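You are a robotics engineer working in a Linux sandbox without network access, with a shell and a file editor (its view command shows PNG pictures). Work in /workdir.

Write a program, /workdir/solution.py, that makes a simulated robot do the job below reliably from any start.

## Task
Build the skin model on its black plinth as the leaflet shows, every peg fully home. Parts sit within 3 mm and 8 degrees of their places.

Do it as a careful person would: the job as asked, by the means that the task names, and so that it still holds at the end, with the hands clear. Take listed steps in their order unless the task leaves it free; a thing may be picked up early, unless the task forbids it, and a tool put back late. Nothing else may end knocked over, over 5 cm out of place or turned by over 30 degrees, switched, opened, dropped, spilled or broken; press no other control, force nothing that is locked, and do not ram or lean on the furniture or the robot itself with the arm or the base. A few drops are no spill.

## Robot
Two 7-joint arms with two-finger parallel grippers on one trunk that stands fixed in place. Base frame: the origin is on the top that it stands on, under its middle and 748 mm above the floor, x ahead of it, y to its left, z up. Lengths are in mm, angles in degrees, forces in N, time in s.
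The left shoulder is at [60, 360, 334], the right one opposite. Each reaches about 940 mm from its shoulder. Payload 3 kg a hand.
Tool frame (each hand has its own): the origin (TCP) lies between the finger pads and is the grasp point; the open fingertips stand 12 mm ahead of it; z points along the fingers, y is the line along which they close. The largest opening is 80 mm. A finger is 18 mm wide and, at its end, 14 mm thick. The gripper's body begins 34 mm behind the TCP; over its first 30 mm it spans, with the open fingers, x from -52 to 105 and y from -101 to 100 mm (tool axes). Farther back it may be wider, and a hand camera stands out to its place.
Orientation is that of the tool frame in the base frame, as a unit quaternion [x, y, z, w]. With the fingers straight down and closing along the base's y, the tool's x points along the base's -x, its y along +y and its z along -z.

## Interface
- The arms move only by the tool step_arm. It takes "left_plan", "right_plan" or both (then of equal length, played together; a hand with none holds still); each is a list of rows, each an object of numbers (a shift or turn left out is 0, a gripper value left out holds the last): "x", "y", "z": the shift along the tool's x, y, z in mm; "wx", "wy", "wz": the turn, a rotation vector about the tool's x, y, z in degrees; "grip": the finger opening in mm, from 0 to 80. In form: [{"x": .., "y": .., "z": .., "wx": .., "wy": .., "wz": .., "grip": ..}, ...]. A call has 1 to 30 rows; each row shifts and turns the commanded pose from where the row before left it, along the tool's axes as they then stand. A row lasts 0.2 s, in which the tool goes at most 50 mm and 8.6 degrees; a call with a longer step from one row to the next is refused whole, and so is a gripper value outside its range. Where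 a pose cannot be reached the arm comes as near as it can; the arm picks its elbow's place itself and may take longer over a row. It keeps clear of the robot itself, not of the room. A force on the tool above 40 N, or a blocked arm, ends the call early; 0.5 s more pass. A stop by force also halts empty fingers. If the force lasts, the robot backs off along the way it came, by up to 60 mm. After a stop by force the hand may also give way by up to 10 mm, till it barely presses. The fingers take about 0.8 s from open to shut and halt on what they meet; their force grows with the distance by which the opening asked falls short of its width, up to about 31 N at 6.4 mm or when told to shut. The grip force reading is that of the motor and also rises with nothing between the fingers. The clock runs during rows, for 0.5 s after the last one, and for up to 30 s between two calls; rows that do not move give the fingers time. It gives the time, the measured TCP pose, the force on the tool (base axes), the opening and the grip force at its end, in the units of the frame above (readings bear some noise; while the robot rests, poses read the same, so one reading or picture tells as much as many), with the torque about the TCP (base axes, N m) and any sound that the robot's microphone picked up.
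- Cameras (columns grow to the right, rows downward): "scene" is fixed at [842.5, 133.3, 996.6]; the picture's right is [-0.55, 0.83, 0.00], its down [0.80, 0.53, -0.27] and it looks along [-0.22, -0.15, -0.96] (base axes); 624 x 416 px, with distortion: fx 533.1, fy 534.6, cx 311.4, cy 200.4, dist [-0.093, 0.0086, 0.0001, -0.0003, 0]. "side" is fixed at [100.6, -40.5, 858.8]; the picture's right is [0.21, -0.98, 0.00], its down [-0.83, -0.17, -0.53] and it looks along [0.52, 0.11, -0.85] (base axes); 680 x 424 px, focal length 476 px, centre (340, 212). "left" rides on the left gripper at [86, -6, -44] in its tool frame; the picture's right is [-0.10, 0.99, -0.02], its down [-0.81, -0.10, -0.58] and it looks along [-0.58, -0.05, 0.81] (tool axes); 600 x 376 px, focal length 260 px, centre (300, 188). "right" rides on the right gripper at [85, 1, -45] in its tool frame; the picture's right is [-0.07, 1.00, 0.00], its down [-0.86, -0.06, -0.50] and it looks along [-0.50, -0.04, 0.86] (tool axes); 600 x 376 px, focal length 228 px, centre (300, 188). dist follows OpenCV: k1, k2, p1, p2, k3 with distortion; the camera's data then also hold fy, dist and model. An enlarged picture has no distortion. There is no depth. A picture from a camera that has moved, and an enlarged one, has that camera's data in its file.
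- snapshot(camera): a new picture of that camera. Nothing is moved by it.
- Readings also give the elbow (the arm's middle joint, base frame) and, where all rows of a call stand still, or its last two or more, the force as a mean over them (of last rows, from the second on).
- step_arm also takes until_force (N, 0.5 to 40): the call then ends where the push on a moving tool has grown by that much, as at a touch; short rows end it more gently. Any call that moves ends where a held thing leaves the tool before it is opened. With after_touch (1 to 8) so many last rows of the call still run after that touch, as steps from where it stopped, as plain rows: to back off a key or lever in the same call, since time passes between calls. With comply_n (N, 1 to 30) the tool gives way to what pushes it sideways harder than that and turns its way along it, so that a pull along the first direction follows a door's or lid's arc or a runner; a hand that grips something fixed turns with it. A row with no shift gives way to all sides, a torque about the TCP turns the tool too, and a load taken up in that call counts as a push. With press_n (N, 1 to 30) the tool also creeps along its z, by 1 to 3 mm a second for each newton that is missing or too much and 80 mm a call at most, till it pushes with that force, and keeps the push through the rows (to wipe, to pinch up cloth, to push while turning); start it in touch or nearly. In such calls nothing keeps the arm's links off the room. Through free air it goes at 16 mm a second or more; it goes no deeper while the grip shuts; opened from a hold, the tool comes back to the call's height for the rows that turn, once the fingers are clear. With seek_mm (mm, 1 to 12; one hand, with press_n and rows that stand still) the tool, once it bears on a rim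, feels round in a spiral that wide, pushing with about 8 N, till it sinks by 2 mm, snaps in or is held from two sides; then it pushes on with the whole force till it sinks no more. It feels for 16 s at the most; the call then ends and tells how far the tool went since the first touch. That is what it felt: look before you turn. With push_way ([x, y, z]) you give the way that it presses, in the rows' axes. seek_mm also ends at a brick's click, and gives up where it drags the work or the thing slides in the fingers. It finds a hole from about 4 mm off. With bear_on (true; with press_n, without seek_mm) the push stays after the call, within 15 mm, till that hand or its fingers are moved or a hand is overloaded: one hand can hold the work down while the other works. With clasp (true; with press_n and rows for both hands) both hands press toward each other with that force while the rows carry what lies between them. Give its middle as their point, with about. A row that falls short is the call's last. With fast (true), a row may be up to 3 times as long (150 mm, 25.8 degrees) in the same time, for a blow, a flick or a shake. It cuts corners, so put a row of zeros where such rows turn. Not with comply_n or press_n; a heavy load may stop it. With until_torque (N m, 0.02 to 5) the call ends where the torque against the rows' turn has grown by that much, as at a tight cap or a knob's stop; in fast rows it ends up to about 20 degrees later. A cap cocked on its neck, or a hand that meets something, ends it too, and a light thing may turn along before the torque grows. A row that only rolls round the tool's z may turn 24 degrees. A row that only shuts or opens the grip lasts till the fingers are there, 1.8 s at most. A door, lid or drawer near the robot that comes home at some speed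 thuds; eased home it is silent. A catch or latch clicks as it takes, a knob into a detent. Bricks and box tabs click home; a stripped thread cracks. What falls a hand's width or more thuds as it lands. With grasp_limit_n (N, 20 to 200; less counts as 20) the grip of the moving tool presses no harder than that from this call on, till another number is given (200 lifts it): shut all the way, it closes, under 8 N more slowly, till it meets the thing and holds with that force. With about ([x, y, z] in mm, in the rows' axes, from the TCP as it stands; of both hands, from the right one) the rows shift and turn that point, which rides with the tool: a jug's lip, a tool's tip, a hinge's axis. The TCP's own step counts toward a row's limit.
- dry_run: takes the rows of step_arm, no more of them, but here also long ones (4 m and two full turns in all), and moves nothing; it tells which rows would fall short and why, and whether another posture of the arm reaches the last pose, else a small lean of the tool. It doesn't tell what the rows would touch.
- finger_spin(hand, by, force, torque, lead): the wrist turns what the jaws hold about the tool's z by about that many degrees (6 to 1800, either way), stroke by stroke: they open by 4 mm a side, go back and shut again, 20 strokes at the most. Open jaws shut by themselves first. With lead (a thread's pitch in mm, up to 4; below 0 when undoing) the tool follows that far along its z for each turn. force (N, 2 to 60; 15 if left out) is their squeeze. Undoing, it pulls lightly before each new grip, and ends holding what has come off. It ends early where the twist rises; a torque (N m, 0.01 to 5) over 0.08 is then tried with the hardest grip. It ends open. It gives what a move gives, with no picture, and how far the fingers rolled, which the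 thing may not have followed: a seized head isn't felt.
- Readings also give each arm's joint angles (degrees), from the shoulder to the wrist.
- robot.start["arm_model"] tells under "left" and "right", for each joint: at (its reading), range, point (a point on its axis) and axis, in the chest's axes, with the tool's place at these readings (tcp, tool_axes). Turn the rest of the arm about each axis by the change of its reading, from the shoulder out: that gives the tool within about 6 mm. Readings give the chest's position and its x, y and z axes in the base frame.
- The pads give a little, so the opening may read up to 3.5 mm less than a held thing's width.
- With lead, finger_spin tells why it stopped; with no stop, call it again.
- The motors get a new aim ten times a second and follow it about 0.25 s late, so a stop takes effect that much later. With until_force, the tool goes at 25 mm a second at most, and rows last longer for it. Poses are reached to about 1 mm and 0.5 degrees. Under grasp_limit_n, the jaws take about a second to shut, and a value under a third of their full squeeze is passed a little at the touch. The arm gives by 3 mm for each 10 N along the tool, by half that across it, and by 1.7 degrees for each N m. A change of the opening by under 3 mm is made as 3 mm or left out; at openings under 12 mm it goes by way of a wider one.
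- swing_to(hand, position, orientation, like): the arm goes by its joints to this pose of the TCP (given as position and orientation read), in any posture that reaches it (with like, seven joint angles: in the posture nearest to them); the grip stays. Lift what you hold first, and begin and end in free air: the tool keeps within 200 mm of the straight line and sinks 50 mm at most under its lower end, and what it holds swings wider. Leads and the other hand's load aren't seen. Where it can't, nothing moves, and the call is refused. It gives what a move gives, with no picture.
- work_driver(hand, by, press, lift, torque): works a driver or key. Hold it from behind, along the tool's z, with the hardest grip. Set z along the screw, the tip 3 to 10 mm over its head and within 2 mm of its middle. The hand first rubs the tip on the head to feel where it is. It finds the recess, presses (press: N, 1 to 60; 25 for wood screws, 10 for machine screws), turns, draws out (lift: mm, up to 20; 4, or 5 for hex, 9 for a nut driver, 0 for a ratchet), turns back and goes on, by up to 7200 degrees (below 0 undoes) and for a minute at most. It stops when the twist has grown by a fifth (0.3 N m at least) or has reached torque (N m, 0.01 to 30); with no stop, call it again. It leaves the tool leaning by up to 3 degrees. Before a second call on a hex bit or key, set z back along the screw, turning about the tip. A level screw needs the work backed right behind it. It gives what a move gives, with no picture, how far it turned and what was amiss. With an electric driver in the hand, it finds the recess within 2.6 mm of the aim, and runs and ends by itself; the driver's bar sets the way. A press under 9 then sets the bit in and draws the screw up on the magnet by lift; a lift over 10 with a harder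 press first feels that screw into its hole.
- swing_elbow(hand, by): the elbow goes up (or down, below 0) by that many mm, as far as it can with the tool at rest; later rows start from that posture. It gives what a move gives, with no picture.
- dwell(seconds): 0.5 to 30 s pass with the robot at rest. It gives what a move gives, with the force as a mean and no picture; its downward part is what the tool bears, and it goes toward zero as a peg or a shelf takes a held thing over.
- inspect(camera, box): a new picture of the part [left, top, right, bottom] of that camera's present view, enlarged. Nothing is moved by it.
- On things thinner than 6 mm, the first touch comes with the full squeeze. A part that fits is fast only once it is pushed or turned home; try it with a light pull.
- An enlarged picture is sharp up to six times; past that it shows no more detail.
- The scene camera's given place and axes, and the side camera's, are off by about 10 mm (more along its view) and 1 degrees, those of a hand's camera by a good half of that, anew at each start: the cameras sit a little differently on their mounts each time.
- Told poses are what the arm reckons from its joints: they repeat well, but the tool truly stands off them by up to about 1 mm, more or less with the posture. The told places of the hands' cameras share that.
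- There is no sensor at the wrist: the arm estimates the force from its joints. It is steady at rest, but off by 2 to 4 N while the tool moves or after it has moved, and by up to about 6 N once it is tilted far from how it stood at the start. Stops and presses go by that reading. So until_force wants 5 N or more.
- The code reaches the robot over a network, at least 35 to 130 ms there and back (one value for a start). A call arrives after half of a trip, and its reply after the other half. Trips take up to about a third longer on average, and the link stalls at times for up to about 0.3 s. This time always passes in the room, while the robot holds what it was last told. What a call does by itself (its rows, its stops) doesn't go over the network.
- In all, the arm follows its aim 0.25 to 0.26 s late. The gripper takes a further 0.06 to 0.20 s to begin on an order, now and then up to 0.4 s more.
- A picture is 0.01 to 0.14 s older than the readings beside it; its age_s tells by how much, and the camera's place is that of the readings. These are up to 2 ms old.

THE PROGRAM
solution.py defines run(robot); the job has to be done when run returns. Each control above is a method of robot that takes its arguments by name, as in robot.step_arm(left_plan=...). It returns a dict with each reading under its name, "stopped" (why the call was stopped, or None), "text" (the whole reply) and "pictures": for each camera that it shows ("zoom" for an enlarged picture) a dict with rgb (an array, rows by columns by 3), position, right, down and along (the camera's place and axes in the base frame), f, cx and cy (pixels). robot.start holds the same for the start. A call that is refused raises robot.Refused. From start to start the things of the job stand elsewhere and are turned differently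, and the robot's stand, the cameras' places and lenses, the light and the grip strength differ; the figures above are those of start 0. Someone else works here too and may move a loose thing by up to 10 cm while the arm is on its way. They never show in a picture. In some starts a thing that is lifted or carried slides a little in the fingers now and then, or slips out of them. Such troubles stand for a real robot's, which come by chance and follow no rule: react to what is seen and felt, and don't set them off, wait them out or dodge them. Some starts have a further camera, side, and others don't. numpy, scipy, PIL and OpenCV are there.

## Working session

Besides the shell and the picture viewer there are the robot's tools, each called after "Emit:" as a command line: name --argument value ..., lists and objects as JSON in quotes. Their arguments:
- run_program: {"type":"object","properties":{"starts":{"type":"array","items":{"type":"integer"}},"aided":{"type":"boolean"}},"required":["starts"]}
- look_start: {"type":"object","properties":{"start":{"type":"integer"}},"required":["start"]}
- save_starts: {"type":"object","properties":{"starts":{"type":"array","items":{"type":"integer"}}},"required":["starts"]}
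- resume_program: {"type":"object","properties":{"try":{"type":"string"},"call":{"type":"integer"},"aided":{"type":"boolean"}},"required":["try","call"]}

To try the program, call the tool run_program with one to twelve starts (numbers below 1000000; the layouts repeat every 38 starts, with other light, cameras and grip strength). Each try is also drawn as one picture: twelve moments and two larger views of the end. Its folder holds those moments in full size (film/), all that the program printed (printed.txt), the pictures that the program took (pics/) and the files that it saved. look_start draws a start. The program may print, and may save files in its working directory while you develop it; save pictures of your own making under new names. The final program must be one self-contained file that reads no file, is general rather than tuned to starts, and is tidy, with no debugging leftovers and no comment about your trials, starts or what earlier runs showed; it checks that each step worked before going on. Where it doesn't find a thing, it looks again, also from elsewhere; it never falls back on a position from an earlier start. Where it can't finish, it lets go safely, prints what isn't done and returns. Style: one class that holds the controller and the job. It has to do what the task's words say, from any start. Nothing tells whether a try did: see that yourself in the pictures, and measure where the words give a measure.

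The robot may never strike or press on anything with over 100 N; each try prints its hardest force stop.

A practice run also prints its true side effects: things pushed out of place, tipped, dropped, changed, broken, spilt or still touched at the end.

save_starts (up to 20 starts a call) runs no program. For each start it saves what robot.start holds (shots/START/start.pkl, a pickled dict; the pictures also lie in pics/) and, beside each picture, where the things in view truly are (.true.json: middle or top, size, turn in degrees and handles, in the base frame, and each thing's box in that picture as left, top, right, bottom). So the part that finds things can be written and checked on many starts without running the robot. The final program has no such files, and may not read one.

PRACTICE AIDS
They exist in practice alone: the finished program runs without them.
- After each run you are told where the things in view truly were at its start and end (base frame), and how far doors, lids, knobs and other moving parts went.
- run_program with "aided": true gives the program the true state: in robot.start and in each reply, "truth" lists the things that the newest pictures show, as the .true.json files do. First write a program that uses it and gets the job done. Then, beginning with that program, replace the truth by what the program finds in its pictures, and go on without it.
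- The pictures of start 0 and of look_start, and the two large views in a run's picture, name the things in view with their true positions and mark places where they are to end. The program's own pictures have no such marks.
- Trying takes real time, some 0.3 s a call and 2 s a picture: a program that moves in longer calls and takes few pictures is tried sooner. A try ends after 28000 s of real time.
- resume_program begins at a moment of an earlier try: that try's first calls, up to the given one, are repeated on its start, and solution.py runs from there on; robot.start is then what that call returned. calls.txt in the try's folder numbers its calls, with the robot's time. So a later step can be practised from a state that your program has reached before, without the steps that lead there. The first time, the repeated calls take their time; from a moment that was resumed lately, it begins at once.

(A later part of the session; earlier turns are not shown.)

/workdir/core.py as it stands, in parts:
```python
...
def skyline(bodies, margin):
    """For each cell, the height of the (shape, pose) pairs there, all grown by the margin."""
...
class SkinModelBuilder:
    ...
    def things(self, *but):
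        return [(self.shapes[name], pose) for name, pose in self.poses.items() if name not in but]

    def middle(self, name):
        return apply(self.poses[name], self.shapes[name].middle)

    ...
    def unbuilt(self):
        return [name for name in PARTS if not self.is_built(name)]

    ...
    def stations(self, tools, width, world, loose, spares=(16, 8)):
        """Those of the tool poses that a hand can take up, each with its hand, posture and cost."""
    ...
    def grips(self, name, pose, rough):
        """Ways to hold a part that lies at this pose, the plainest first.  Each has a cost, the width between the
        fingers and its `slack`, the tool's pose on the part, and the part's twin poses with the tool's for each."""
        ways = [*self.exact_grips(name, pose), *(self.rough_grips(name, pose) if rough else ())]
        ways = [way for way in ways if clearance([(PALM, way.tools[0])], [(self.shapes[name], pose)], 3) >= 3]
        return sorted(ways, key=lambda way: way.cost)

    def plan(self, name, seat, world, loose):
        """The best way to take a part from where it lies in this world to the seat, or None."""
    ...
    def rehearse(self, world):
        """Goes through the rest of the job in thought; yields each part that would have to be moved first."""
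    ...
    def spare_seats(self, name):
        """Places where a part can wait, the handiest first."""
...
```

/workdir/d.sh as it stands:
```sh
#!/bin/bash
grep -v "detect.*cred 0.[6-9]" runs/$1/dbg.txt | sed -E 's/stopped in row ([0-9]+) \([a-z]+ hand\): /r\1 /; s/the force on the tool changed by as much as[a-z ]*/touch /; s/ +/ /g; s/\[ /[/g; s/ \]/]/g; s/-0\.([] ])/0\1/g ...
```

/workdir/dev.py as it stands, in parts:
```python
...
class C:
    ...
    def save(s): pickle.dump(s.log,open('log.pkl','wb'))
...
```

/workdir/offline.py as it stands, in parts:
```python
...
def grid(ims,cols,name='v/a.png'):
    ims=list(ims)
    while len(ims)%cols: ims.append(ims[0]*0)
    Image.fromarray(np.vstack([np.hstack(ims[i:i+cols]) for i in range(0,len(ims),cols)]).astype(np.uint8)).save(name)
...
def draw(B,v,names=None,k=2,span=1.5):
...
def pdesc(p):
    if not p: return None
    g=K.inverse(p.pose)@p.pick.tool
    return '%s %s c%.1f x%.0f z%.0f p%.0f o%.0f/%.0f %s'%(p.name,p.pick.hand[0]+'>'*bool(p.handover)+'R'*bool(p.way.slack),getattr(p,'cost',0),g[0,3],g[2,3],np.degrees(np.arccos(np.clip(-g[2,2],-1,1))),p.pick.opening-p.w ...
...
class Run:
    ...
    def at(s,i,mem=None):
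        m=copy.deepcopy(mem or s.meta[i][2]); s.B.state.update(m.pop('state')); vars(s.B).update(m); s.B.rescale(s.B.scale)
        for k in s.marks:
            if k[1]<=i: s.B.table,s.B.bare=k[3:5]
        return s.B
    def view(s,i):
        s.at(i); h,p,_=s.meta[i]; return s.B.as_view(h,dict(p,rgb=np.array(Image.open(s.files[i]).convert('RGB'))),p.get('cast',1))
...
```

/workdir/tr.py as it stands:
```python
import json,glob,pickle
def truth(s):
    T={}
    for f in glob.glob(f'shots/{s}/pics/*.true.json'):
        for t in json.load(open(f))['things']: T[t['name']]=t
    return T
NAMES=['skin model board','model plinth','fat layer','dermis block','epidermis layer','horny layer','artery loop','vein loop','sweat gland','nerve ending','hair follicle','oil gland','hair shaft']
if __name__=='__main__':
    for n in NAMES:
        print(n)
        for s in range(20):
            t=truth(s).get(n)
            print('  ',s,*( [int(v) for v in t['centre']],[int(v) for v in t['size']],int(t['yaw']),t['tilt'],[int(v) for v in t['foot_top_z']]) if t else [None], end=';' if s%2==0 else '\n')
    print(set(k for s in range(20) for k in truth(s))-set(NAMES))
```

Emit:
run_program --starts '[0,3,9,16,10,12,13,14,15,17,18,19]'

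```text
start 0: the program ran to its end; ended at 1013 s after 683 calls; force stops 1, the hardest at 40 N; side effects: none; picture: runs/018_start0/film.png
truly, at the start (base frame, mm): fat layer middle [555.0, -249.0, 16.0], turned 163.0 degrees; dermis block middle [516.0, -116.0, 31.0], turned -16.0 degrees; epidermis layer middle [372.0, 201.0, 8.0], turned 82.0 degrees; horny layer middle [461.0, 59.0, 7.0], turned -77.0 degrees; artery loop middle [610.0, 291.0, 33.0], turned 23.0 degrees; vein loop middle [667.0, 359.0, 33.0], turned -149.0 degrees; sweat gland middle [649.0, -2.0, 39.0], turned -53.0 degrees; nerve ending middle [663.0, 293.0, 27.0], turned 84.0 degrees; hair follicle middle [485.0, 338.0, 36.0], turned -25.0 degrees; oil gland middle [570.0, 414.0, -2.0], turned -119.0 degrees; hair shaft middle [445.0, 261.0, 45.0], turned 86.0 degrees; model plinth middle [554.0, 63.0, 11.0], turned 86.0 degrees; skin model board middle [517.0, 65.0, 12.0], turned 86.0 degrees; red lead middle [502.0, 582.0, -5.0]; blue lead middle [390.0, 566.0, -5.0]; red plug middle [536.0, 666.0, -2.0], turned 16.0 degrees
truly, at the end (base frame, mm): fat layer middle [555.0, 62.0, 33.0], turned 86.0 degrees; dermis block middle [541.0, 63.0, 75.0], turned 86.0 degrees; epidermis layer middle [541.0, 63.0, 111.0], turned 86.0 degrees; horny layer middle [538.0, 26.0, 123.0], turned 85.0 degrees; artery loop middle [561.0, -28.0, 65.0], turned -95.0 degrees; vein loop middle [565.0, 18.0, 65.0], turned 85.0 degrees; sweat gland middle [572.0, 114.0, 71.0], turned -64.0 degrees; nerve ending middle [575.0, 154.0, 59.0], turned 77.0 degrees; hair follicle middle [569.0, 69.0, 68.0], turned -26.0 degrees; oil gland middle [568.0, 69.0, 84.0], turned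 171.0 degrees; hair shaft middle [569.0, 69.0, 122.0], turned 88.0 degrees; yellow plug middle [408.0, -539.0, -2.0], turned -137.0 degrees; yellow plug middle [362.0, -530.0, -2.0], turned -149.0 degrees; blue lead middle [390.0, 566.0, -5.0]; black plug middle [297.0, -510.0, -2.0], turned -15.0 degrees; red lead middle [502.0, 582.0, -5.0]
Looking again, as the epidermis layer does not lie between the fingers.
Looking again, as the dermis block slipped out of the fingers.
The skin model is built.

start 3: the program ran to its end; ended at 822 s after 582 calls; force stops 0; side effects: none; picture: runs/018_start3/film.png
truly, at the start (base frame, mm): fat layer middle [427.0, -337.0, 19.0], turned -45.0 degrees; dermis block middle [524.0, -189.0, 36.0], turned -169.0 degrees; epidermis layer middle [345.0, -4.0, 14.0], turned 87.0 degrees; horny layer middle [409.0, 16.0, 10.0], turned -78.0 degrees; artery loop middle [653.0, 142.0, 29.0], turned -94.0 degrees; vein loop middle [627.0, 292.0, 37.0], turned -162.0 degrees; sweat gland middle [627.0, 140.0, 43.0], turned -107.0 degrees; nerve ending middle [621.0, 214.0, 31.0], turned 161.0 degrees; hair follicle middle [466.0, 246.0, 40.0], turned 61.0 degrees; oil gland middle [355.0, 327.0, 5.0], turned 22.0 degrees; hair shaft middle [414.0, 201.0, 50.0], turned 85.0 degrees; model plinth middle [522.0, -7.0, 15.0], turned 85.0 degrees; skin model board middle [483.0, -3.0, 16.0], turned 85.0 degrees; skin model leaflet middle [190.0, -13.0, 127.0], turned 90.0 degrees; red lead middle [428.0, 522.0, -3.0]
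truly, at the end (base frame, mm): fat layer middle [522.0, -6.0, 38.0], turned 85.0 degrees; dermis block middle [508.0, -5.0, 81.0], turned 85.0 degrees; epidermis layer middle [508.0, -5.0, 118.0], turned 85.0 degrees; horny layer middle [505.0, -45.0, 131.0], turned 85.0 degrees; artery loop middle [527.0, -101.0, 70.0], turned -96.0 degrees; vein loop middle [532.0, -51.0, 70.0], turned 85.0 degrees; sweat gland middle [542.0, 46.0, 77.0], turned -120.0 degrees; nerve ending middle [546.0, 88.0, 65.0], turned 136.0 degrees; hair follicle middle [537.0, 0.0, 74.0], turned 56.0 degrees; oil gland middle [537.0, 0.0, 90.0], turned -79.0 degrees; hair shaft middle [537.0, -1.0, 130.0], turned 56.0 degrees; yellow lead middle [412.0, -539.0, -3.0]; red lead middle [428.0, 522.0, -3.0]; blue plug middle [365.0, 614.0, 1.0], turned -54.0 degrees; red plug middle [416.0, 630.0, 1.0], turned -38.0 degrees; yellow plug middle [293.0, -558.0, 1.0], turned 176.0 degrees
The skin model is built.

start 9: the program ran to its end; ended at 770 s after 567 calls; force stops 0; side effects: none; picture: runs/018_start9/film.png
truly, at the start (base frame, mm): fat layer middle [594.0, -108.0, 22.0], turned 12.0 degrees; dermis block middle [584.0, -342.0, 32.0], turned 3.0 degrees; epidermis layer middle [372.0, 75.0, 16.0], turned 108.0 degrees; horny layer middle [458.0, 87.0, 13.0], turned -94.0 degrees; artery loop middle [389.0, 379.0, 39.0], turned 108.0 degrees; vein loop middle [641.0, 16.0, 39.0], turned 173.0 degrees; sweat gland middle [624.0, 235.0, 45.0], turned 174.0 degrees; nerve ending middle [576.0, 337.0, 33.0], turned -140.0 degrees; hair follicle middle [522.0, 463.0, 35.0], turned 36.0 degrees; oil gland middle [452.0, 442.0, 4.0], turned -180.0 degrees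; hair shaft middle [399.0, 264.0, 52.0], turned 95.0 degrees; model plinth middle [541.0, 84.0, 17.0], turned 95.0 degrees; skin model board middle [503.0, 81.0, 18.0], turned 95.0 degrees; red lead middle [351.0, 586.0, 0.0]; blue lead middle [246.0, 578.0, 0.0]; red plug middle [363.0, 692.0, 4.0], turned -43.0 degrees
truly, at the end (base frame, mm): fat layer middle [542.0, 84.0, 40.0], turned 95.0 degrees; dermis block middle [528.0, 83.0, 82.0], turned 95.0 degrees; epidermis layer middle [528.0, 82.0, 118.0], turned 95.0 degrees; horny layer middle [531.0, 44.0, 131.0], turned 95.0 degrees; artery loop middle [564.0, -6.0, 72.0], turned 95.0 degrees; vein loop middle [559.0, 42.0, 72.0], turned 95.0 degrees; sweat gland middle [550.0, 138.0, 78.0], turned 150.0 degrees; nerve ending middle [547.0, 179.0, 66.0], turned -167.0 degrees; hair follicle middle [555.0, 92.0, 75.0], turned -30.0 degrees; oil gland middle [555.0, 93.0, 91.0], turned 130.0 degrees; hair shaft middle [555.0, 93.0, 130.0], turned 65.0 degrees; black plug middle [405.0, -566.0, 4.0], turned -154.0 degrees; yellow plug middle [426.0, -535.0, 4.0], turned -172.0 degrees; black plug middle [403.0, -606.0, 4.0], turned -26.0 degrees; red lead middle [351.0, 586.0, 0.0]; black lead middle [326.0, -528.0, 0.0]
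The skin model is built.

start 16: the program ran to its end; ended at 1373 s after 886 calls; force stops 0; side effects: none; picture: runs/018_start16/film.png
truly, at the start (base frame, mm): fat layer middle [537.0, -274.0, 18.0], turned -14.0 degrees; dermis block middle [534.0, -152.0, 34.0], turned -4.0 degrees; epidermis layer middle [404.0, 35.0, 12.0], turned -89.0 degrees; horny layer middle [494.0, 87.0, 8.0], turned 95.0 degrees; artery loop middle [396.0, 348.0, 35.0], turned -7.0 degrees; vein loop middle [687.0, -27.0, 35.0], turned 64.0 degrees; sweat gland middle [473.0, 220.0, 42.0], turned 90.0 degrees; nerve ending middle [634.0, 256.0, 29.0], turned 46.0 degrees; hair follicle middle [542.0, 425.0, 31.0], turned 64.0 degrees; oil gland middle [652.0, 338.0, 7.0], turned -8.0 degrees; hair shaft middle [444.0, 266.0, 47.0], turned -59.0 degrees; model plinth middle [579.0, 44.0, 13.0], turned 91.0 degrees; skin model board middle [539.0, 43.0, 14.0], turned 91.0 degrees; red lead middle [424.0, 528.0, -5.0]; blue lead middle [379.0, 578.0, -3.0]; red plug middle [446.0, 624.0, -2.0], turned -4.0 degrees
truly, at the end (base frame, mm): fat layer middle [579.0, 44.0, 36.0], turned 92.0 degrees; dermis block middle [564.0, 43.0, 80.0], turned 91.0 degrees; epidermis layer middle [565.0, 43.0, 117.0], turned 91.0 degrees; horny layer middle [566.0, 4.0, 130.0], turned 91.0 degrees; artery loop middle [595.0, -50.0, 69.0], turned 92.0 degrees; vein loop middle [594.0, 0.0, 69.0], turned 91.0 degrees; sweat gland middle [591.0, 99.0, 76.0], turned 107.0 degrees; nerve ending middle [590.0, 142.0, 63.0], turned 28.0 degrees; hair follicle middle [593.0, 52.0, 73.0], turned -138.0 degrees; oil gland middle [592.0, 52.0, 89.0], turned -35.0 degrees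; hair shaft middle [592.0, 51.0, 129.0], turned -65.0 degrees; blue lead middle [379.0, 578.0, -2.0]; yellow plug middle [438.0, -537.0, -2.0], turned 177.0 degrees; black plug middle [367.0, -576.0, -2.0], turned -112.0 degrees; red lead middle [424.0, 529.0, -5.0]; black plug middle [347.0, -582.0, -2.0], turned -4.0 degrees
Looking again, as the artery loop slipped out of the fingers.
Looking again, as the hair follicle slipped out of the fingers.
Looking again, as the free hand finds no view of the work.
The skin model is built.

start 10: the program did not end by itself; ended at 51 s after 40 calls; force stops 0; side effects: none; picture: runs/018_start10/film.png
truly, at the start (base frame, mm): fat layer middle [535.0, -223.0, 16.0], turned 32.0 degrees; dermis block middle [500.0, -119.0, 31.0], turned 8.0 degrees; epidermis layer middle [302.0, 245.0, 3.0], turned -86.0 degrees; horny layer middle [436.0, 134.0, 7.0], turned 106.0 degrees; artery loop middle [589.0, 222.0, 32.0], turned -81.0 degrees; vein loop middle [575.0, 381.0, 32.0], turned -66.0 degrees; sweat gland middle [650.0, 146.0, 31.0], turned -134.0 degrees; nerve ending middle [479.0, 313.0, 27.0], turned -151.0 degrees; hair follicle middle [430.0, 463.0, 28.0], turned -170.0 degrees; oil gland middle [336.0, 471.0, -1.0], turned -54.0 degrees; hair shaft middle [392.0, 256.0, 44.0], turned 97.0 degrees; model plinth middle [534.0, 87.0, 11.0], turned 97.0 degrees; skin model board middle [497.0, 83.0, 12.0], turned 97.0 degrees; skin model leaflet middle [189.0, 64.0, 125.0], turned 97.0 degrees; red lead middle [331.0, 584.0, -5.0]; red plug middle [340.0, 692.0, -1.0], turned -49.0 degrees
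truly, at the end (base frame, mm): fat layer middle [535.0, -223.0, 16.0], turned 32.0 degrees; dermis block middle [500.0, -119.0, 31.0], turned 8.0 degrees; epidermis layer middle [302.0, 245.0, 3.0], turned -86.0 degrees; horny layer middle [436.0, 134.0, 7.0], turned 106.0 degrees; artery loop middle [589.0, 222.0, 32.0], turned -81.0 degrees; vein loop middle [575.0, 381.0, 32.0], turned -66.0 degrees; sweat gland middle [650.0, 146.0, 31.0], turned -134.0 degrees; nerve ending middle [479.0, 313.0, 27.0], turned -151.0 degrees; hair follicle middle [430.0, 463.0, 28.0], turned -170.0 degrees; oil gland middle [336.0, 471.0, -1.0], turned -54.0 degrees; hair shaft middle [392.0, 256.0, 44.0], turned 97.0 degrees; black plug middle [343.0, -549.0, -1.0], turned -13.0 degrees; black plug middle [460.0, -529.0, -1.0], turned 11.0 degrees; yellow plug middle [466.0, -603.0, -1.0], turned -159.0 degrees; red lead middle [331.0, 584.0, -5.0]; black lead middle [389.0, -439.0, -4.0]

start 12: the program did not end by itself; ended at 55 s after 40 calls; force stops 0; side effects: none; picture: runs/018_start12/film.png
truly, at the start (base frame, mm): fat layer middle [558.0, -442.0, 15.0], turned 35.0 degrees; dermis block middle [520.0, -296.0, 31.0], turned -12.0 degrees; epidermis layer middle [374.0, -91.0, 3.0], turned 90.0 degrees; horny layer middle [480.0, -123.0, 7.0], turned 75.0 degrees; artery loop middle [630.0, 116.0, 33.0], turned 18.0 degrees; vein loop middle [628.0, 260.0, 25.0], turned -152.0 degrees; sweat gland middle [584.0, 72.0, 39.0], turned 121.0 degrees; nerve ending middle [713.0, 106.0, 19.0], turned 6.0 degrees; hair follicle middle [427.0, 189.0, 36.0], turned 133.0 degrees; oil gland middle [559.0, 243.0, -2.0], turned 82.0 degrees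; hair shaft middle [471.0, 86.0, 45.0], turned 86.0 degrees; model plinth middle [581.0, -114.0, 11.0], turned 86.0 degrees; skin model board middle [543.0, -111.0, 12.0], turned 86.0 degrees; skin model leaflet middle [227.0, -97.0, 124.0], turned 86.0 degrees; red lead middle [493.0, 434.0, -6.0]
truly, at the end (base frame, mm): fat layer middle [558.0, -442.0, 15.0], turned 35.0 degrees; dermis block middle [520.0, -296.0, 31.0], turned -12.0 degrees; epidermis layer middle [374.0, -91.0, 3.0], turned 90.0 degrees; horny layer middle [480.0, -123.0, 7.0], turned 75.0 degrees; artery loop middle [630.0, 116.0, 33.0], turned 18.0 degrees; vein loop middle [628.0, 260.0, 25.0], turned -152.0 degrees; sweat gland middle [584.0, 72.0, 39.0], turned 121.0 degrees; nerve ending middle [713.0, 106.0, 19.0], turned 6.0 degrees; hair follicle middle [427.0, 189.0, 36.0], turned 133.0 degrees; oil gland middle [559.0, 243.0, -2.0], turned 82.0 degrees; hair shaft middle [471.0, 86.0, 45.0], turned 86.0 degrees; blue plug middle [414.0, 546.0, -2.0], turned -165.0 degrees; blue plug middle [342.0, 531.0, -2.0], turned -171.0 degrees; yellow lead middle [409.0, -582.0, -6.0]; red plug middle [471.0, 551.0, -2.0], turned -16.0 degrees; blue lead middle [381.0, 434.0, -6.0]

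start 13: the program ran to its end; ended at 894 s after 631 calls; force stops 0; side effects: none; picture: runs/018_start13/film.png
truly, at the start (base frame, mm): fat layer middle [493.0, -350.0, 23.0], turned -176.0 degrees; dermis block middle [533.0, -207.0, 41.0], turned 22.0 degrees; epidermis layer middle [376.0, -30.0, 19.0], turned -98.0 degrees; horny layer middle [442.0, -16.0, 16.0], turned -85.0 degrees; artery loop middle [629.0, 62.0, 42.0], turned -104.0 degrees; vein loop middle [454.0, 337.0, 34.0], turned -86.0 degrees; sweat gland middle [602.0, 150.0, 48.0], turned -41.0 degrees; nerve ending middle [634.0, 251.0, 36.0], turned -116.0 degrees; hair follicle middle [365.0, 338.0, 38.0], turned 160.0 degrees; oil gland middle [550.0, 360.0, 7.0], turned 158.0 degrees; hair shaft middle [381.0, 194.0, 54.0], turned -119.0 degrees; red lead middle [393.0, 503.0, 3.0]; blue lead middle [371.0, 489.0, 4.0]; red plug middle [417.0, 608.0, 7.0], turned -15.0 degrees; blue plug middle [395.0, 602.0, 7.0], turned -39.0 degrees; model plinth middle [525.0, -17.0, 20.0], turned 89.0 degrees
truly, at the end (base frame, mm): fat layer middle [525.0, -18.0, 43.0], turned 89.0 degrees; dermis block middle [511.0, -17.0, 85.0], turned 89.0 degrees; epidermis layer middle [511.0, -17.0, 122.0], turned 89.0 degrees; horny layer middle [510.0, -55.0, 134.0], turned 89.0 degrees; artery loop middle [537.0, -110.0, 75.0], turned -91.0 degrees; vein loop middle [537.0, -62.0, 75.0], turned -92.0 degrees; sweat gland middle [539.0, 36.0, 81.0], turned -62.0 degrees; nerve ending middle [540.0, 77.0, 69.0], turned -154.0 degrees; hair follicle middle [538.0, -10.0, 78.0], turned 66.0 degrees; oil gland middle [538.0, -10.0, 94.0], turned 79.0 degrees; hair shaft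 middle [538.0, -10.0, 133.0], turned -140.0 degrees; black lead middle [367.0, -550.0, 5.0]; yellow lead middle [394.0, -573.0, 3.0]; blue plug middle [395.0, 602.0, 7.0], turned -39.0 degrees; red lead middle [393.0, 503.0, 3.0]; red plug middle [417.0, 608.0, 7.0], turned -15.0 degrees
Looking again, as the horny layer slipped out of the fingers.
The skin model is built.

start 14: the program ran to its end; ended at 1194 s after 672 calls; force stops 0; side effects: none; picture: runs/018_start14/film.png
truly, at the start (base frame, mm): fat layer middle [626.0, -346.0, 18.0], turned 92.0 degrees; dermis block middle [532.0, -173.0, 36.0], turned 2.0 degrees; epidermis layer middle [418.0, 28.0, 15.0], turned 106.0 degrees; horny layer middle [495.0, -69.0, 12.0], turned -95.0 degrees; artery loop middle [699.0, 253.0, 37.0], turned 142.0 degrees; vein loop middle [612.0, 387.0, 30.0], turned 123.0 degrees; sweat gland middle [725.0, 156.0, 36.0], turned 69.0 degrees; nerve ending middle [513.0, 261.0, 31.0], turned 18.0 degrees; hair follicle middle [496.0, 411.0, 33.0], turned 83.0 degrees; oil gland middle [424.0, 377.0, 3.0], turned 107.0 degrees; hair shaft middle [461.0, 219.0, 48.0], turned 36.0 degrees; model plinth middle [591.0, 34.0, 16.0], turned 86.0 degrees; skin model board middle [554.0, 36.0, 17.0], turned 86.0 degrees; red lead middle [546.0, 543.0, -1.0]; red plug middle [449.0, 619.0, 3.0], turned 34.0 degrees; red plug middle [576.0, 660.0, 3.0], turned -163.0 degrees
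truly, at the end (base frame, mm): fat layer middle [591.0, 35.0, 38.0], turned 86.0 degrees; dermis block middle [532.0, -172.0, 36.0], turned 2.0 degrees; epidermis layer middle [418.0, 29.0, 15.0], turned 106.0 degrees; horny layer middle [468.0, -303.0, 4.0], turned -8.0 degrees; artery loop middle [599.0, -54.0, 69.0], turned 86.0 degrees; vein loop middle [602.0, -8.0, 69.0], turned 87.0 degrees; sweat gland middle [607.0, 85.0, 75.0], turned 82.0 degrees; nerve ending middle [610.0, 126.0, 63.0], turned -8.0 degrees; hair follicle middle [534.0, 158.0, 13.0], turned 10.0 degrees; oil gland middle [424.0, 377.0, 3.0], turned 107.0 degrees; hair shaft middle [461.0, 220.0, 48.0], turned 36.0 degrees; yellow plug middle [383.0, -521.0, 3.0], turned 115.0 degrees; black plug middle [341.0, -528.0, 3.0], turned -15.0 degrees; yellow plug middle [444.0, -613.0, 3.0], turned 168.0 degrees; black plug middle [312.0, -540.0, 3.0], turned 9.0 degrees; red plug middle [449.0, 619.0, 3.0], turned 34.0 degrees
truly, parts that move: teal mailer left front ear turns from 90 (shut) to 0 (open) degrees: -0 at the start, -0 to -0 on the way, -0 at the end; teal mailer front wall turns from 90 (shut) to 0 (open) degrees: 0 at the start, 0 to 0 on the way, 0 at the end
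Looking again, as the horny layer slipped out of the fingers.
Looking again, as the hair follicle slipped out of the fingers.
Looking again, as there is no room to take hold of the hair follicle.
Looking again, as there is no room to take hold of the hair follicle.
Looking again, as there is no room to take hold of the hair follicle.
Looking again, as there is no room to take hold of the hair follicle.
Looking again, as there is no room to take hold of the hair follicle.
Looking again, as there is no room to take hold of the hair follicle.
Not fitted: hair follicle, oil gland, hair shaft, dermis block, epidermis layer, horny layer

start 15: the program ran to its end; ended at 948 s after 442 calls; force stops 1, the hardest at 40 N; side effects: none; picture: runs/018_start15/film.png
truly, at the start (base frame, mm): fat layer middle [484.0, -335.0, 13.0], turned 10.0 degrees; dermis block middle [492.0, -227.0, 31.0], turned -1.0 degrees; epidermis layer middle [379.0, 36.0, 10.0], turned -104.0 degrees; horny layer middle [451.0, 19.0, 7.0], turned -96.0 degrees; artery loop middle [541.0, 205.0, 32.0], turned -59.0 degrees; vein loop middle [619.0, 237.0, 32.0], turned 84.0 degrees; sweat gland middle [679.0, 97.0, 31.0], turned 132.0 degrees; nerve ending middle [453.0, 148.0, 26.0], turned 137.0 degrees; hair follicle middle [520.0, 372.0, 28.0], turned 147.0 degrees; oil gland middle [370.0, 290.0, -2.0], turned 149.0 degrees; hair shaft middle [435.0, 188.0, 44.0], turned 36.0 degrees; red lead middle [436.0, 522.0, -5.0]; model plinth middle [542.0, -4.0, 11.0], turned 86.0 degrees; blue lead middle [343.0, 506.0, -5.0]; skin model board middle [505.0, -2.0, 12.0], turned 86.0 degrees; blue plug middle [389.0, 608.0, -2.0], turned -175.0 degrees
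truly, at the end (base frame, mm): fat layer middle [484.0, -335.0, 13.0], turned 10.0 degrees; dermis block middle [492.0, -227.0, 31.0], turned -1.0 degrees; epidermis layer middle [613.0, 448.0, 3.0], turned -108.0 degrees; horny layer middle [471.0, -66.0, 7.0], turned -94.0 degrees; artery loop middle [541.0, 205.0, 32.0], turned -59.0 degrees; vein loop middle [619.0, 237.0, 32.0], turned 84.0 degrees; sweat gland middle [679.0, 97.0, 31.0], turned 132.0 degrees; nerve ending middle [453.0, 148.0, 26.0], turned 137.0 degrees; hair follicle middle [520.0, 372.0, 28.0], turned 147.0 degrees; oil gland middle [370.0, 290.0, -2.0], turned 149.0 degrees; hair shaft middle [435.0, 188.0, 44.0], turned 36.0 degrees; yellow lead middle [414.0, -533.0, -5.0]; red lead middle [436.0, 522.0, -5.0]; blue plug middle [389.0, 608.0, -2.0], turned -175.0 degrees; yellow plug middle [346.0, -613.0, -2.0], turned -28.0 degrees; blue lead middle [343.0, 506.0, -5.0]
Looking again, as the horny layer is no longer where it was.
Looking again, as there is no room to take hold of the horny layer.
Looking again, as there is no room to take hold of the horny layer.
Looking again, as there is no room to take hold of the horny layer.
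Looking again, as there is no room to take hold of the horny layer.
Looking again, as there is no room to take hold of the horny layer.
Looking again, as there is no room to take hold of the horny layer.
Looking again, as there is no room to take hold of the horny layer.
Not fitted: fat layer, vein loop, artery loop, nerve ending, sweat gland, hair follicle, oil gland, hair shaft, dermis block, epidermis layer, horny layer

start 17: the program ran to its end; ended at 721 s after 533 calls; force stops 0; side effects: none; picture: runs/018_start17/film.png
truly, at the start (base frame, mm): fat layer middle [584.0, -329.0, 21.0], turned 101.0 degrees; dermis block middle [663.0, 91.0, 37.0], turned -90.0 degrees; epidermis layer middle [417.0, 4.0, 15.0], turned -88.0 degrees; horny layer middle [445.0, -222.0, 12.0], turned 141.0 degrees; artery loop middle [657.0, -80.0, 38.0], turned -16.0 degrees; vein loop middle [465.0, 365.0, 30.0], turned -49.0 degrees; sweat gland middle [548.0, 169.0, 45.0], turned 2.0 degrees; nerve ending middle [478.0, 147.0, 32.0], turned -119.0 degrees; hair follicle middle [396.0, 276.0, 42.0], turned 49.0 degrees; oil gland middle [416.0, 375.0, 2.0], turned -112.0 degrees; hair shaft middle [432.0, 202.0, 50.0], turned -84.0 degrees; model plinth middle [569.0, -12.0, 16.0], turned 88.0 degrees; skin model board middle [530.0, -10.0, 17.0], turned 88.0 degrees; red lead middle [444.0, 511.0, -2.0]; blue lead middle [342.0, 484.0, -2.0]; red plug middle [470.0, 616.0, 2.0], turned -54.0 degrees
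truly, at the end (base frame, mm): fat layer middle [570.0, -11.0, 39.0], turned 88.0 degrees; dermis block middle [555.0, -10.0, 82.0], turned 88.0 degrees; epidermis layer middle [556.0, -10.0, 119.0], turned 88.0 degrees; horny layer middle [554.0, -50.0, 131.0], turned 88.0 degrees; artery loop middle [580.0, -105.0, 71.0], turned -92.0 degrees; vein loop middle [582.0, -56.0, 71.0], turned -92.0 degrees; sweat gland middle [585.0, 42.0, 78.0], turned -24.0 degrees; nerve ending middle [587.0, 85.0, 66.0], turned -134.0 degrees; hair follicle middle [584.0, -4.0, 75.0], turned 51.0 degrees; oil gland middle [584.0, -3.0, 91.0], turned -109.0 degrees; hair shaft middle [584.0, -4.0, 130.0], turned -120.0 degrees; blue plug middle [398.0, 583.0, 2.0], turned -171.0 degrees; yellow lead middle [375.0, -565.0, -1.0]; red lead middle [444.0, 511.0, -2.0]; red plug middle [426.0, 617.0, 2.0], turned -49.0 degrees; blue lead middle [342.0, 484.0, -2.0]
The skin model is built.

start 18: the program ran to its end; ended at 908 s after 640 calls; force stops 0; side effects: none; picture: runs/018_start18/film.png
truly, at the start (base frame, mm): fat layer middle [598.0, -262.0, 24.0], turned -16.0 degrees; dermis block middle [545.0, -161.0, 39.0], turned 5.0 degrees; epidermis layer middle [411.0, 15.0, 19.0], turned 73.0 degrees; horny layer middle [498.0, 49.0, 15.0], turned -75.0 degrees; artery loop middle [694.0, 200.0, 33.0], turned -70.0 degrees; vein loop middle [543.0, 388.0, 5.0], turned -156.0 degrees; sweat gland middle [563.0, 189.0, 47.0], turned 54.0 degrees; nerve ending middle [620.0, 228.0, 35.0], turned -14.0 degrees; hair follicle middle [408.0, 323.0, 37.0], turned -163.0 degrees; oil gland middle [529.0, 445.0, 7.0], turned 110.0 degrees; hair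 shaft middle [460.0, 170.0, 52.0], turned 125.0 degrees; model plinth middle [583.0, 18.0, 20.0], turned 94.0 degrees; skin model board middle [545.0, 15.0, 21.0], turned 94.0 degrees; red lead middle [406.0, 524.0, 3.0]; skin model leaflet middle [229.0, 5.0, 133.0], turned 97.0 degrees
truly, at the end (base frame, mm): fat layer middle [583.0, 18.0, 41.0], turned 94.0 degrees; dermis block middle [569.0, 17.0, 83.0], turned 94.0 degrees; epidermis layer middle [570.0, 18.0, 118.0], turned 94.0 degrees; horny layer middle [572.0, -20.0, 130.0], turned 94.0 degrees; artery loop middle [602.0, -71.0, 73.0], turned -86.0 degrees; vein loop middle [599.0, -24.0, 73.0], turned 93.0 degrees; sweat gland middle [592.0, 71.0, 79.0], turned 55.0 degrees; nerve ending middle [590.0, 110.0, 67.0], turned -31.0 degrees; hair follicle middle [596.0, 26.0, 76.0], turned -145.0 degrees; oil gland middle [596.0, 26.0, 91.0], turned 36.0 degrees; hair shaft middle [595.0, 27.0, 129.0], turned 100.0 degrees; red lead middle [406.0, 524.0, 3.0]; black lead middle [429.0, -541.0, 3.0]; yellow plug middle [455.0, -581.0, 6.0], turned -113.0 degrees; black plug middle [337.0, -582.0, 6.0], turned 142.0 degrees; blue lead middle [327.0, 540.0, 3.0]
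Looking again, as the vein loop does not lie between the fingers.
Looking again, as there is no way to carry the vein loop.
The skin model is built.

start 19: the program ran to its end; ended at 1152 s after 768 calls; force stops 2, the hardest at 40 N; side effects: none; picture: runs/018_start19/film.png
truly, at the start (base frame, mm): fat layer middle [480.0, -330.0, 24.0], turned 88.0 degrees; dermis block middle [501.0, -172.0, 40.0], turned -9.0 degrees; epidermis layer middle [439.0, 22.0, 19.0], turned 85.0 degrees; horny layer middle [492.0, 29.0, 16.0], turned -94.0 degrees; artery loop middle [727.0, 243.0, 34.0], turned 148.0 degrees; vein loop middle [583.0, 385.0, 34.0], turned -166.0 degrees; sweat gland middle [607.0, 205.0, 48.0], turned 57.0 degrees; nerve ending middle [666.0, 120.0, 36.0], turned -64.0 degrees; hair follicle middle [525.0, 376.0, 38.0], turned 130.0 degrees; oil gland middle [654.0, 332.0, 7.0], turned -85.0 degrees; hair shaft middle [472.0, 209.0, 54.0], turned 83.0 degrees; red lead middle [491.0, 534.0, 3.0]; model plinth middle [574.0, 3.0, 20.0], turned 83.0 degrees; skin model board middle [536.0, 8.0, 21.0], turned 83.0 degrees; blue lead middle [408.0, 569.0, 3.0]; skin model leaflet middle [228.0, 80.0, 133.0], turned 85.0 degrees
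truly, at the end (base frame, mm): fat layer middle [575.0, 4.0, 42.0], turned 83.0 degrees; dermis block middle [561.0, 5.0, 85.0], turned 83.0 degrees; epidermis layer middle [560.0, 5.0, 121.0], turned 83.0 degrees; horny layer middle [556.0, -33.0, 133.0], turned 84.0 degrees; artery loop middle [577.0, -89.0, 74.0], turned 83.0 degrees; vein loop middle [583.0, -41.0, 74.0], turned 84.0 degrees; sweat gland middle [594.0, 54.0, 81.0], turned 32.0 degrees; nerve ending middle [599.0, 96.0, 69.0], turned -78.0 degrees; hair follicle middle [589.0, 9.0, 78.0], turned 61.0 degrees; oil gland middle [589.0, 10.0, 93.0], turned -71.0 degrees; hair shaft middle [590.0, 9.0, 132.0], turned 50.0 degrees; yellow lead middle [395.0, -517.0, 3.0]; blue lead middle [408.0, 569.0, 3.0]; yellow plug middle [337.0, -606.0, 7.0], turned -20.0 degrees; yellow plug middle [382.0, -643.0, 7.0], turned -177.0 degrees; black lead middle [315.0, -521.0, 3.0]
Looking again, as the artery loop slipped out of the fingers.
Looking again, as the artery loop slipped out of the fingers.
The skin model is built.
```

```bash
cd /workdir; for s in 10 12; do ls runs/018_start$s; cat runs/018_start$s/printed.txt | tail; cat runs/018_start$s/dbg.txt; tail -3 runs/018_start$s/calls.txt; done; head -16 runs/018_start13/dbg.txt; free -m; nproc
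```

```text
calls.txt
dbg.txt
film
film.png
pics
printed.txt
solution.py
start.pkl
   8    4 #0 survey
 137   50 #16    detect dermis [ 499.7 -119.4   30.9] up 1.00 cred 0.88
 191   50 #16    detect fat [ 534.6 -222.5   16.1] up 0.99 cred 0.74
 209   50 #16    detect epidermis [302.3 245.2   3.3] up 1.00 cred 0.89
 234   50 #16    detect horny [435.2 133.8   7.5] up 1.00 cred 0.86
 260   50 #16    detect vein [574.2 380.3  31.4] up 1.00 cred 0.78
 299   50 #16    detect artery [589.  221.8  32.1] up 1.00 cred 0.78
 314   50 #16    detect sweat [649.4 146.3  31.3] up 1.00 cred 0.79
 338   50 #16    detect follicle [429.5 462.9  27.8] up 1.00 cred 0.78
 353   50 #16    detect oil [335.4 470.7  -1.6] up 1.00 cred 0.78
 355   50 #16    detect hair [392.1 256.2  43.7] up 1.00 cred 0.89
38 47.6 s swing_to
39 47.7 s snapshot
40 50.7 s swing_to
calls.txt
dbg.txt
film
film.png
pics
printed.txt
solution.py
start.pkl
   9    4 #0 survey
 133   55 #16    detect dermis [ 519.5 -295.9   31.3] up 1.00 cred 0.87
 174   55 #16    detect fat [ 557.9 -441.8   15. ] up 1.00 cred 0.72
 197   55 #16    detect epidermis [373.  -91.7   2.4] up 1.00 cred 0.80
 229   55 #16    detect horny [ 479.8 -123.     6.9] up 1.00 cred 0.86
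 305   55 #16    detect vein [627.5 259.3  23.8] up 1.00 cred 0.70
 394   55 #16    detect artery [629.3 115.7  31.9] up 1.00 cred 0.66
 418   55 #16    detect sweat [583.8  72.   39.1] up 1.00 cred 0.77
 443   55 #16    detect follicle [426.7 188.8  36. ] up 1.00 cred 0.74
 462   55 #16    detect oil [558.1 242.8  -2.4] up 1.00 cred 0.77
 465   55 #16    detect hair [470.2  85.6  45. ] up 1.00 cred 0.86
38 51.8 s swing_to
39 51.9 s snapshot
40 55.0 s swing_to
   7    3 #0 survey
 101   52 #16    detect dermis [ 532.3 -206.3   41.3] up 1.00 cred 0.86
 116   52 #16    detect fat [ 493.  -350.2   23.6] up 0.99 cred 0.86
 124   52 #16    detect epidermis [375.7 -28.9  19.8] up 1.00 cred 0.84
 135   52 #16    detect horny [441.3 -15.6  16.1] up 1.00 cred 0.83
 159   52 #16    detect vein [454.2 337.8  34.6] up 1.00 cred 0.73
 233   52 #16    detect artery [629.   62.8  41.8] up 1.00 cred 0.62
 261   52 #16    detect sweat [601.7 150.5  49.2] up 1.00 cred 0.78
 284   52 #16    detect follicle [365.4 338.5  39.1] up 1.00 cred 0.76
 296   52 #16    detect oil [549.7 360.5   7.5] up 1.00 cred 0.77
 355   52 #16    detect hair [380.9 194.7  55.1] up 1.00 cred 0.86
 547   52 #16    detect nerve [633.6 251.9  37. ] up 1.00 cred 0.65
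 558   52 #16 surveyed; missing [] unbuilt ['fat', 'vein', 'artery', 'nerve', 'sweat', 'follicle', 'oil', 'hair', 'dermis', 'epidermis', 'horny']
 649   52 #16 PLAN epidermis->table l c5.4 x-10 z29 p0 o24/24 [375.8 -29.   20. ]
 675   85 #17    close [-0.6  1.5 -0.2  4.8 -0.   0. ] 0.44
 685   93 #19    close [-0.2 -1.6  0.4 -4.4  0.4  0.1] 0.74
               total        used        free      shared  buff/cache   available
Mem:            3984         381        3547          13         286        3603
Swap:              0           0           0
2
```

```bash
cd /workdir && ./d.sh 018_start15 | head -60
```

```text
#0 survey
#16 surveyed; missing [] next 'fat'
#16 PLAN epidermis->table l c5.1 x-9 z27 p0 o23/23 [379.2 36.2 9.5]
#17 close [-.1 -.4 .1 .6 -.2 0] .94
#19 close [0 -.1 -.2 -.3 .1 0] .89
#19 stop left r5 touch [380.9 45.4 26.2] [-.3 .5 -.4]
#20 grasp 6.1 7.2 ev .96 176
#20 stop left r13 touch [615.5 457.2 19.7] [.4 .5 -.3]
#21 close [.4 .3 .2 -.3 .3 .2] .90
#21 PLAN horny->table l c1.8 x-0 z16 p0 o42/42 [451.3 19.4 6.7]
#22 close [-.4 -.6 0 .1 -1 .1] .96
#24 SETBACK the horny layer is no longer where it was
#24 survey
#40 surveyed; missing [] next 'fat'
#40 DRAG horny right [463.5 -70.9 23.7] [0 0 -1] [6.4 7.7 0]
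#41 stop right r7 touch [463.4 -71.2 22.9] [-2.2 -2.6 -.5]
#41 survey
#57 still horny False .81
#57 surveyed; missing [] next 'fat'
#57 DRAG horny right [466.7 -67.4 23.5] [0 0 -1] [8.7 5 0]
#58 stop right r6 touch [466.3 -67.3 22.9] [-.2 -1.4 .4]
#58 stop right r2 the force on the tool passed its limit at 40 [470.8 -65 23] [-1.3 -2.1 .6]
#58 survey
#74 surveyed; missing [] next 'fat'
#74 SETBACK there is no room to take hold of the horny layer
#74 survey
#90 surveyed; missing [] next 'fat'
#90 SETBACK there is no room to take hold of the horny layer
#90 survey
#106 surveyed; missing [] next 'fat'
#106 DRAG horny right [469.6 -66.3 23.7] [0 0 -1] [9.4 3.4 0]
#107 stop right r6 touch [469.6 -66.2 23] [-1.4 0 1.7]
#107 survey
#123 surveyed; missing [] next 'fat'
#123 SETBACK there is no room to take hold of the horny layer
#123 survey
#139 surveyed; missing [] next 'fat'
#139 SETBACK there is no room to take hold of the horny layer
#139 survey
#155 surveyed; missing [] next 'fat'
#155 SETBACK there is no room to take hold of the horny layer
#155 survey
#171 surveyed; missing [] next 'fat'
#171 SETBACK there is no room to take hold of the horny layer
#171 survey
#187 surveyed; missing [] next 'fat'
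#187 SETBACK there is no room to take hold of the horny layer
#187 end
```

```bash
cd /workdir && cat > a.py <<'EOF'
from offline import *
R=Run('018_start15'); B=R.at(40,R.marks[1][2])
for n in B.poses: print(n,B.middle(n).round(),end='; ')
print()
print(list(B.rehearse(B.poses)))
others={o:p for o,p in B.poses.items() if o!='horny'}
for way in B.grips('horny',B.poses['horny'],False)[:8]:
    print(round(way.cost,2),[(s.hand,round(s.cost,1),s.in_way) for s in B.stations(way.tools,way.width,others,B.unbuilt())])
for seat in B.spare_seats('horny'):
    p=B.plan('horny',seat,B.poses,B.unbuilt()); P=B.poses['table']@seat.pose
    print(P[:2,3].round(),round(np.degrees(np.arctan2(P[1,0],P[0,0]))),pdesc(p), p and list(B.rehearse(dict(B.poses,horny=P))))
im=np.dstack([B.table*100+B.bare*100]*3).astype(np.uint8); im[K.skyline(B.things('table','board'),0)>-50]=(255,0,0)
Image.fromarray(np.rot90(im)[:,::-1].repeat(2,0).repeat(2,1)).save('v/a.png')
EOF
python3 a.py; ./d.sh 018_start14 | grep -v "meas\|close\|watch\|stop" | head -40
```

```text
board [505.  -2.  -5.]; holders [511. 220.  16.]; plinth [542.  -4.  11.]; table [  0.   0. -39.]; leaflet [220.  -1. 124.]; dermis [ 492. -227.   30.]; fat [ 485. -335.   12.]; epidermis [613. 448.   3.]; vein [619. 237.  31.]; artery [541. 205.  32.]; sweat [679.  98.  31.]; follicle [520. 372.  28.]; oil [370. 290.  -2.]; hair [435. 188.  44.]; nerve [453. 147.  27.]; horny [464. -71.   6.]; 
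['horny']
0.0 []
0.0 []
0.6 []
0.6 []
0.67 []
0.67 []
0.67 []
0.67 []
[419. -24.] -104 None None
[407. -73.] 86 None None
[ 525. -423.] -176 None None
[ 551. -486.] -89 None None
[ 510. -496.] -89 None None
[403. -25.] 83 None None
[ 575. -464.] -90 None None
[ 522. -475.] -125 None None
[ 531. -477.] -53 None None
[ 414. -439.] 7 None None
[ 551. -518.] -112 None None
[357. 389.] -18 None None
[ 360. -445.] -178 None None
[381. 389.] 163 None None
[429.  54.] -102 None None
[ 499. -450.] -27 None None
[ 507. -448.] 160 None None
[ 301. -495.] -73 None None
[343. 384.] 167 None None
[ 324. -447.] -175 None None
[ 327. -514.] -121 None None
[ 358. -479.] 25 None None
[ 334. -427.] -10 None None
[489. 432.] -111 None None
#0 survey
#16 surveyed; missing [] next 'fat'
#16 PLAN horny->table r c4.1 x-34 z17 p0 o42/42 [495.3 -69.1 12.1]
#20 grasp 25.6 26.1 ev .86 64
#20 SETBACK the horny layer slipped out of the fingers [400 540 330] [489 -56 97]
#20 survey
#36 surveyed; missing [] next 'fat'
#36 PLAN horny->table r c5.2 x0 z17 p25 o34/34 [496.5 -57.2 12.1]
#40 grasp 25.8 26.1 ev .91 54
#41 PLAN fat->plinth r c0.3 x0 z20 p0 o70/70 [626.4 -344.9 18.4]
#45 grasp 54.1 54.1 ev .96 90
#53 PLAN vein->fat l c0.2 x0 z60 p0 o23/23 [612.9 387 29.2]
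#57 grasp 6.1 6.5 ev .93 132
#65 PLAN artery->fat l c0.3 x0 z60 p0 o23/23 [699.5 253.1 37]
#69 grasp 6.1 6.5 ev .88 132
#77 PLAN nerve->fat l c0.2 x-0 z42 p0 o31/31 [513.9 260.5 31.9]
#81 grasp 14.6 15.4 ev .82 95
#89 PLAN sweat->fat l c0.1 x-0 z67 p0 o22/22 [724.8 155.5 36.5]
#93 grasp 5.5 5.6 ev .79 149
#101 PLAN follicle->fat l c0.2 x0 z63 p0 o27/27 [497.2 410.7 33.1]
#105 grasp 10.8 11.2 ev .71 167
#105 SETBACK the hair follicle slipped out of the fingers [528 129 91] [400 -540 330]
#105 survey
#121 surveyed; missing [] next 'follicle'
#121 SETBACK there is no room to take hold of the hair follicle
#121 survey
#137 surveyed; missing [] next 'follicle'
#137 SETBACK there is no room to take hold of the hair follicle
#137 survey
#153 surveyed; missing [] next 'follicle'
#153 SETBACK there is no room to take hold of the hair follicle
#153 survey
#169 surveyed; missing [] next 'follicle'
#169 DRAG follicle left [530.5 172.2 39.8] [0 0 -1] [-44.1 205.3 0]
#170 survey
#186 surveyed; missing [] next 'follicle'
#186 SETBACK there is no room to take hold of the hair follicle
#186 survey
#202 surveyed; missing [] next 'follicle'
#202 DRAG follicle left [530.1 172.4 39.6] [0 0 -1] [-30.6 126.4 0]
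```

View /workdir/v/a.png

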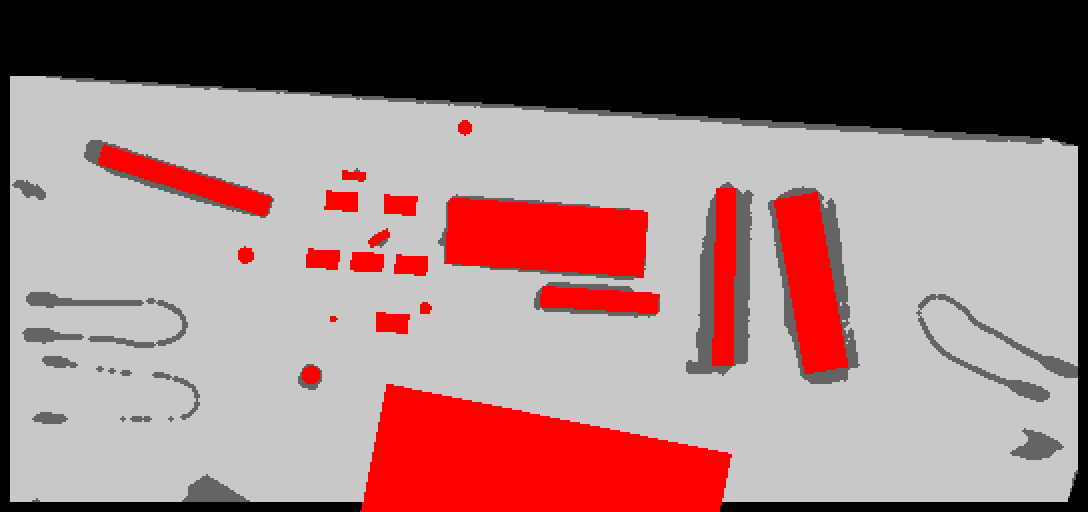

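```bash
cd /workdir && ./d.sh 018_start14 | sed -n '/#105 SETBACK/,$p' | head -30; grep "detect follicle" runs/018_start14/dbg.txt; grep -n "" runs/018_start14/calls.txt | tail -3; cat > a.py <<'EOF'
from offline import *
R=Run('018_start14'); v=R.view(169); B=R.B
ims=[draw(B,v,['follicle'],k=1)]
for i in (110,112,109): v=R.view(i); B=R.at(169); ims.append(draw(B,v,['follicle'],k=1))
grid(ims,2)
EOF
python3 a.py
```

```text
#105 SETBACK the hair follicle slipped out of the fingers [528 129 91] [400 -540 330]
#105 survey
#121 surveyed; missing [] next 'follicle'
#121 SETBACK there is no room to take hold of the hair follicle
#121 survey
#137 surveyed; missing [] next 'follicle'
#137 SETBACK there is no room to take hold of the hair follicle
#137 survey
#153 surveyed; missing [] next 'follicle'
#153 SETBACK there is no room to take hold of the hair follicle
#153 survey
#169 surveyed; missing [] next 'follicle'
#169 DRAG follicle left [530.5 172.2 39.8] [0 0 -1] [-44.1 205.3 0]
#170 stop left r8 touch [530.8 172.1 37.9] [0 .4 -.2]
#170 survey
#186 surveyed; missing [] next 'follicle'
#186 SETBACK there is no room to take hold of the hair follicle
#186 survey
#202 surveyed; missing [] next 'follicle'
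#202 DRAG follicle left [530.1 172.4 39.6] [0 0 -1] [-30.6 126.4 0]
#203 stop left r7 touch [531.2 172 37.7] [.3 -.3 -1.3]
#203 survey
#219 still follicle False .68
#219 surveyed; missing [] next 'follicle'
#219 DRAG follicle left [532.1 172.3 39.7] [0 0 -1] [-6.6 18.9 0]
#220 stop left r7 touch [532.3 172.1 38.1] [-.9 -.9 -.9]
#220 survey
#236 still follicle False .49
#236 surveyed; missing [] next 'follicle'
#236 SETBACK there is no room to take hold of the hair follicle
 379   51 #16    detect follicle [497.3 410.7  33.5] up 1.00 cred 0.78
1427  536 #121    detect follicle [533.5 158.5  13.7] up -0.11 cred 0.70
2212 1022 #219    detect follicle [536.7 159.2  13.7] up -0.11 cred 0.70
2353 1117 #236    detect follicle [534.3 158.3  13.4] up -0.12 cred 0.71
670:670 1191.4 s swing_to
671:671 1191.5 s snapshot
672:672 1194.1 s swing_to
```

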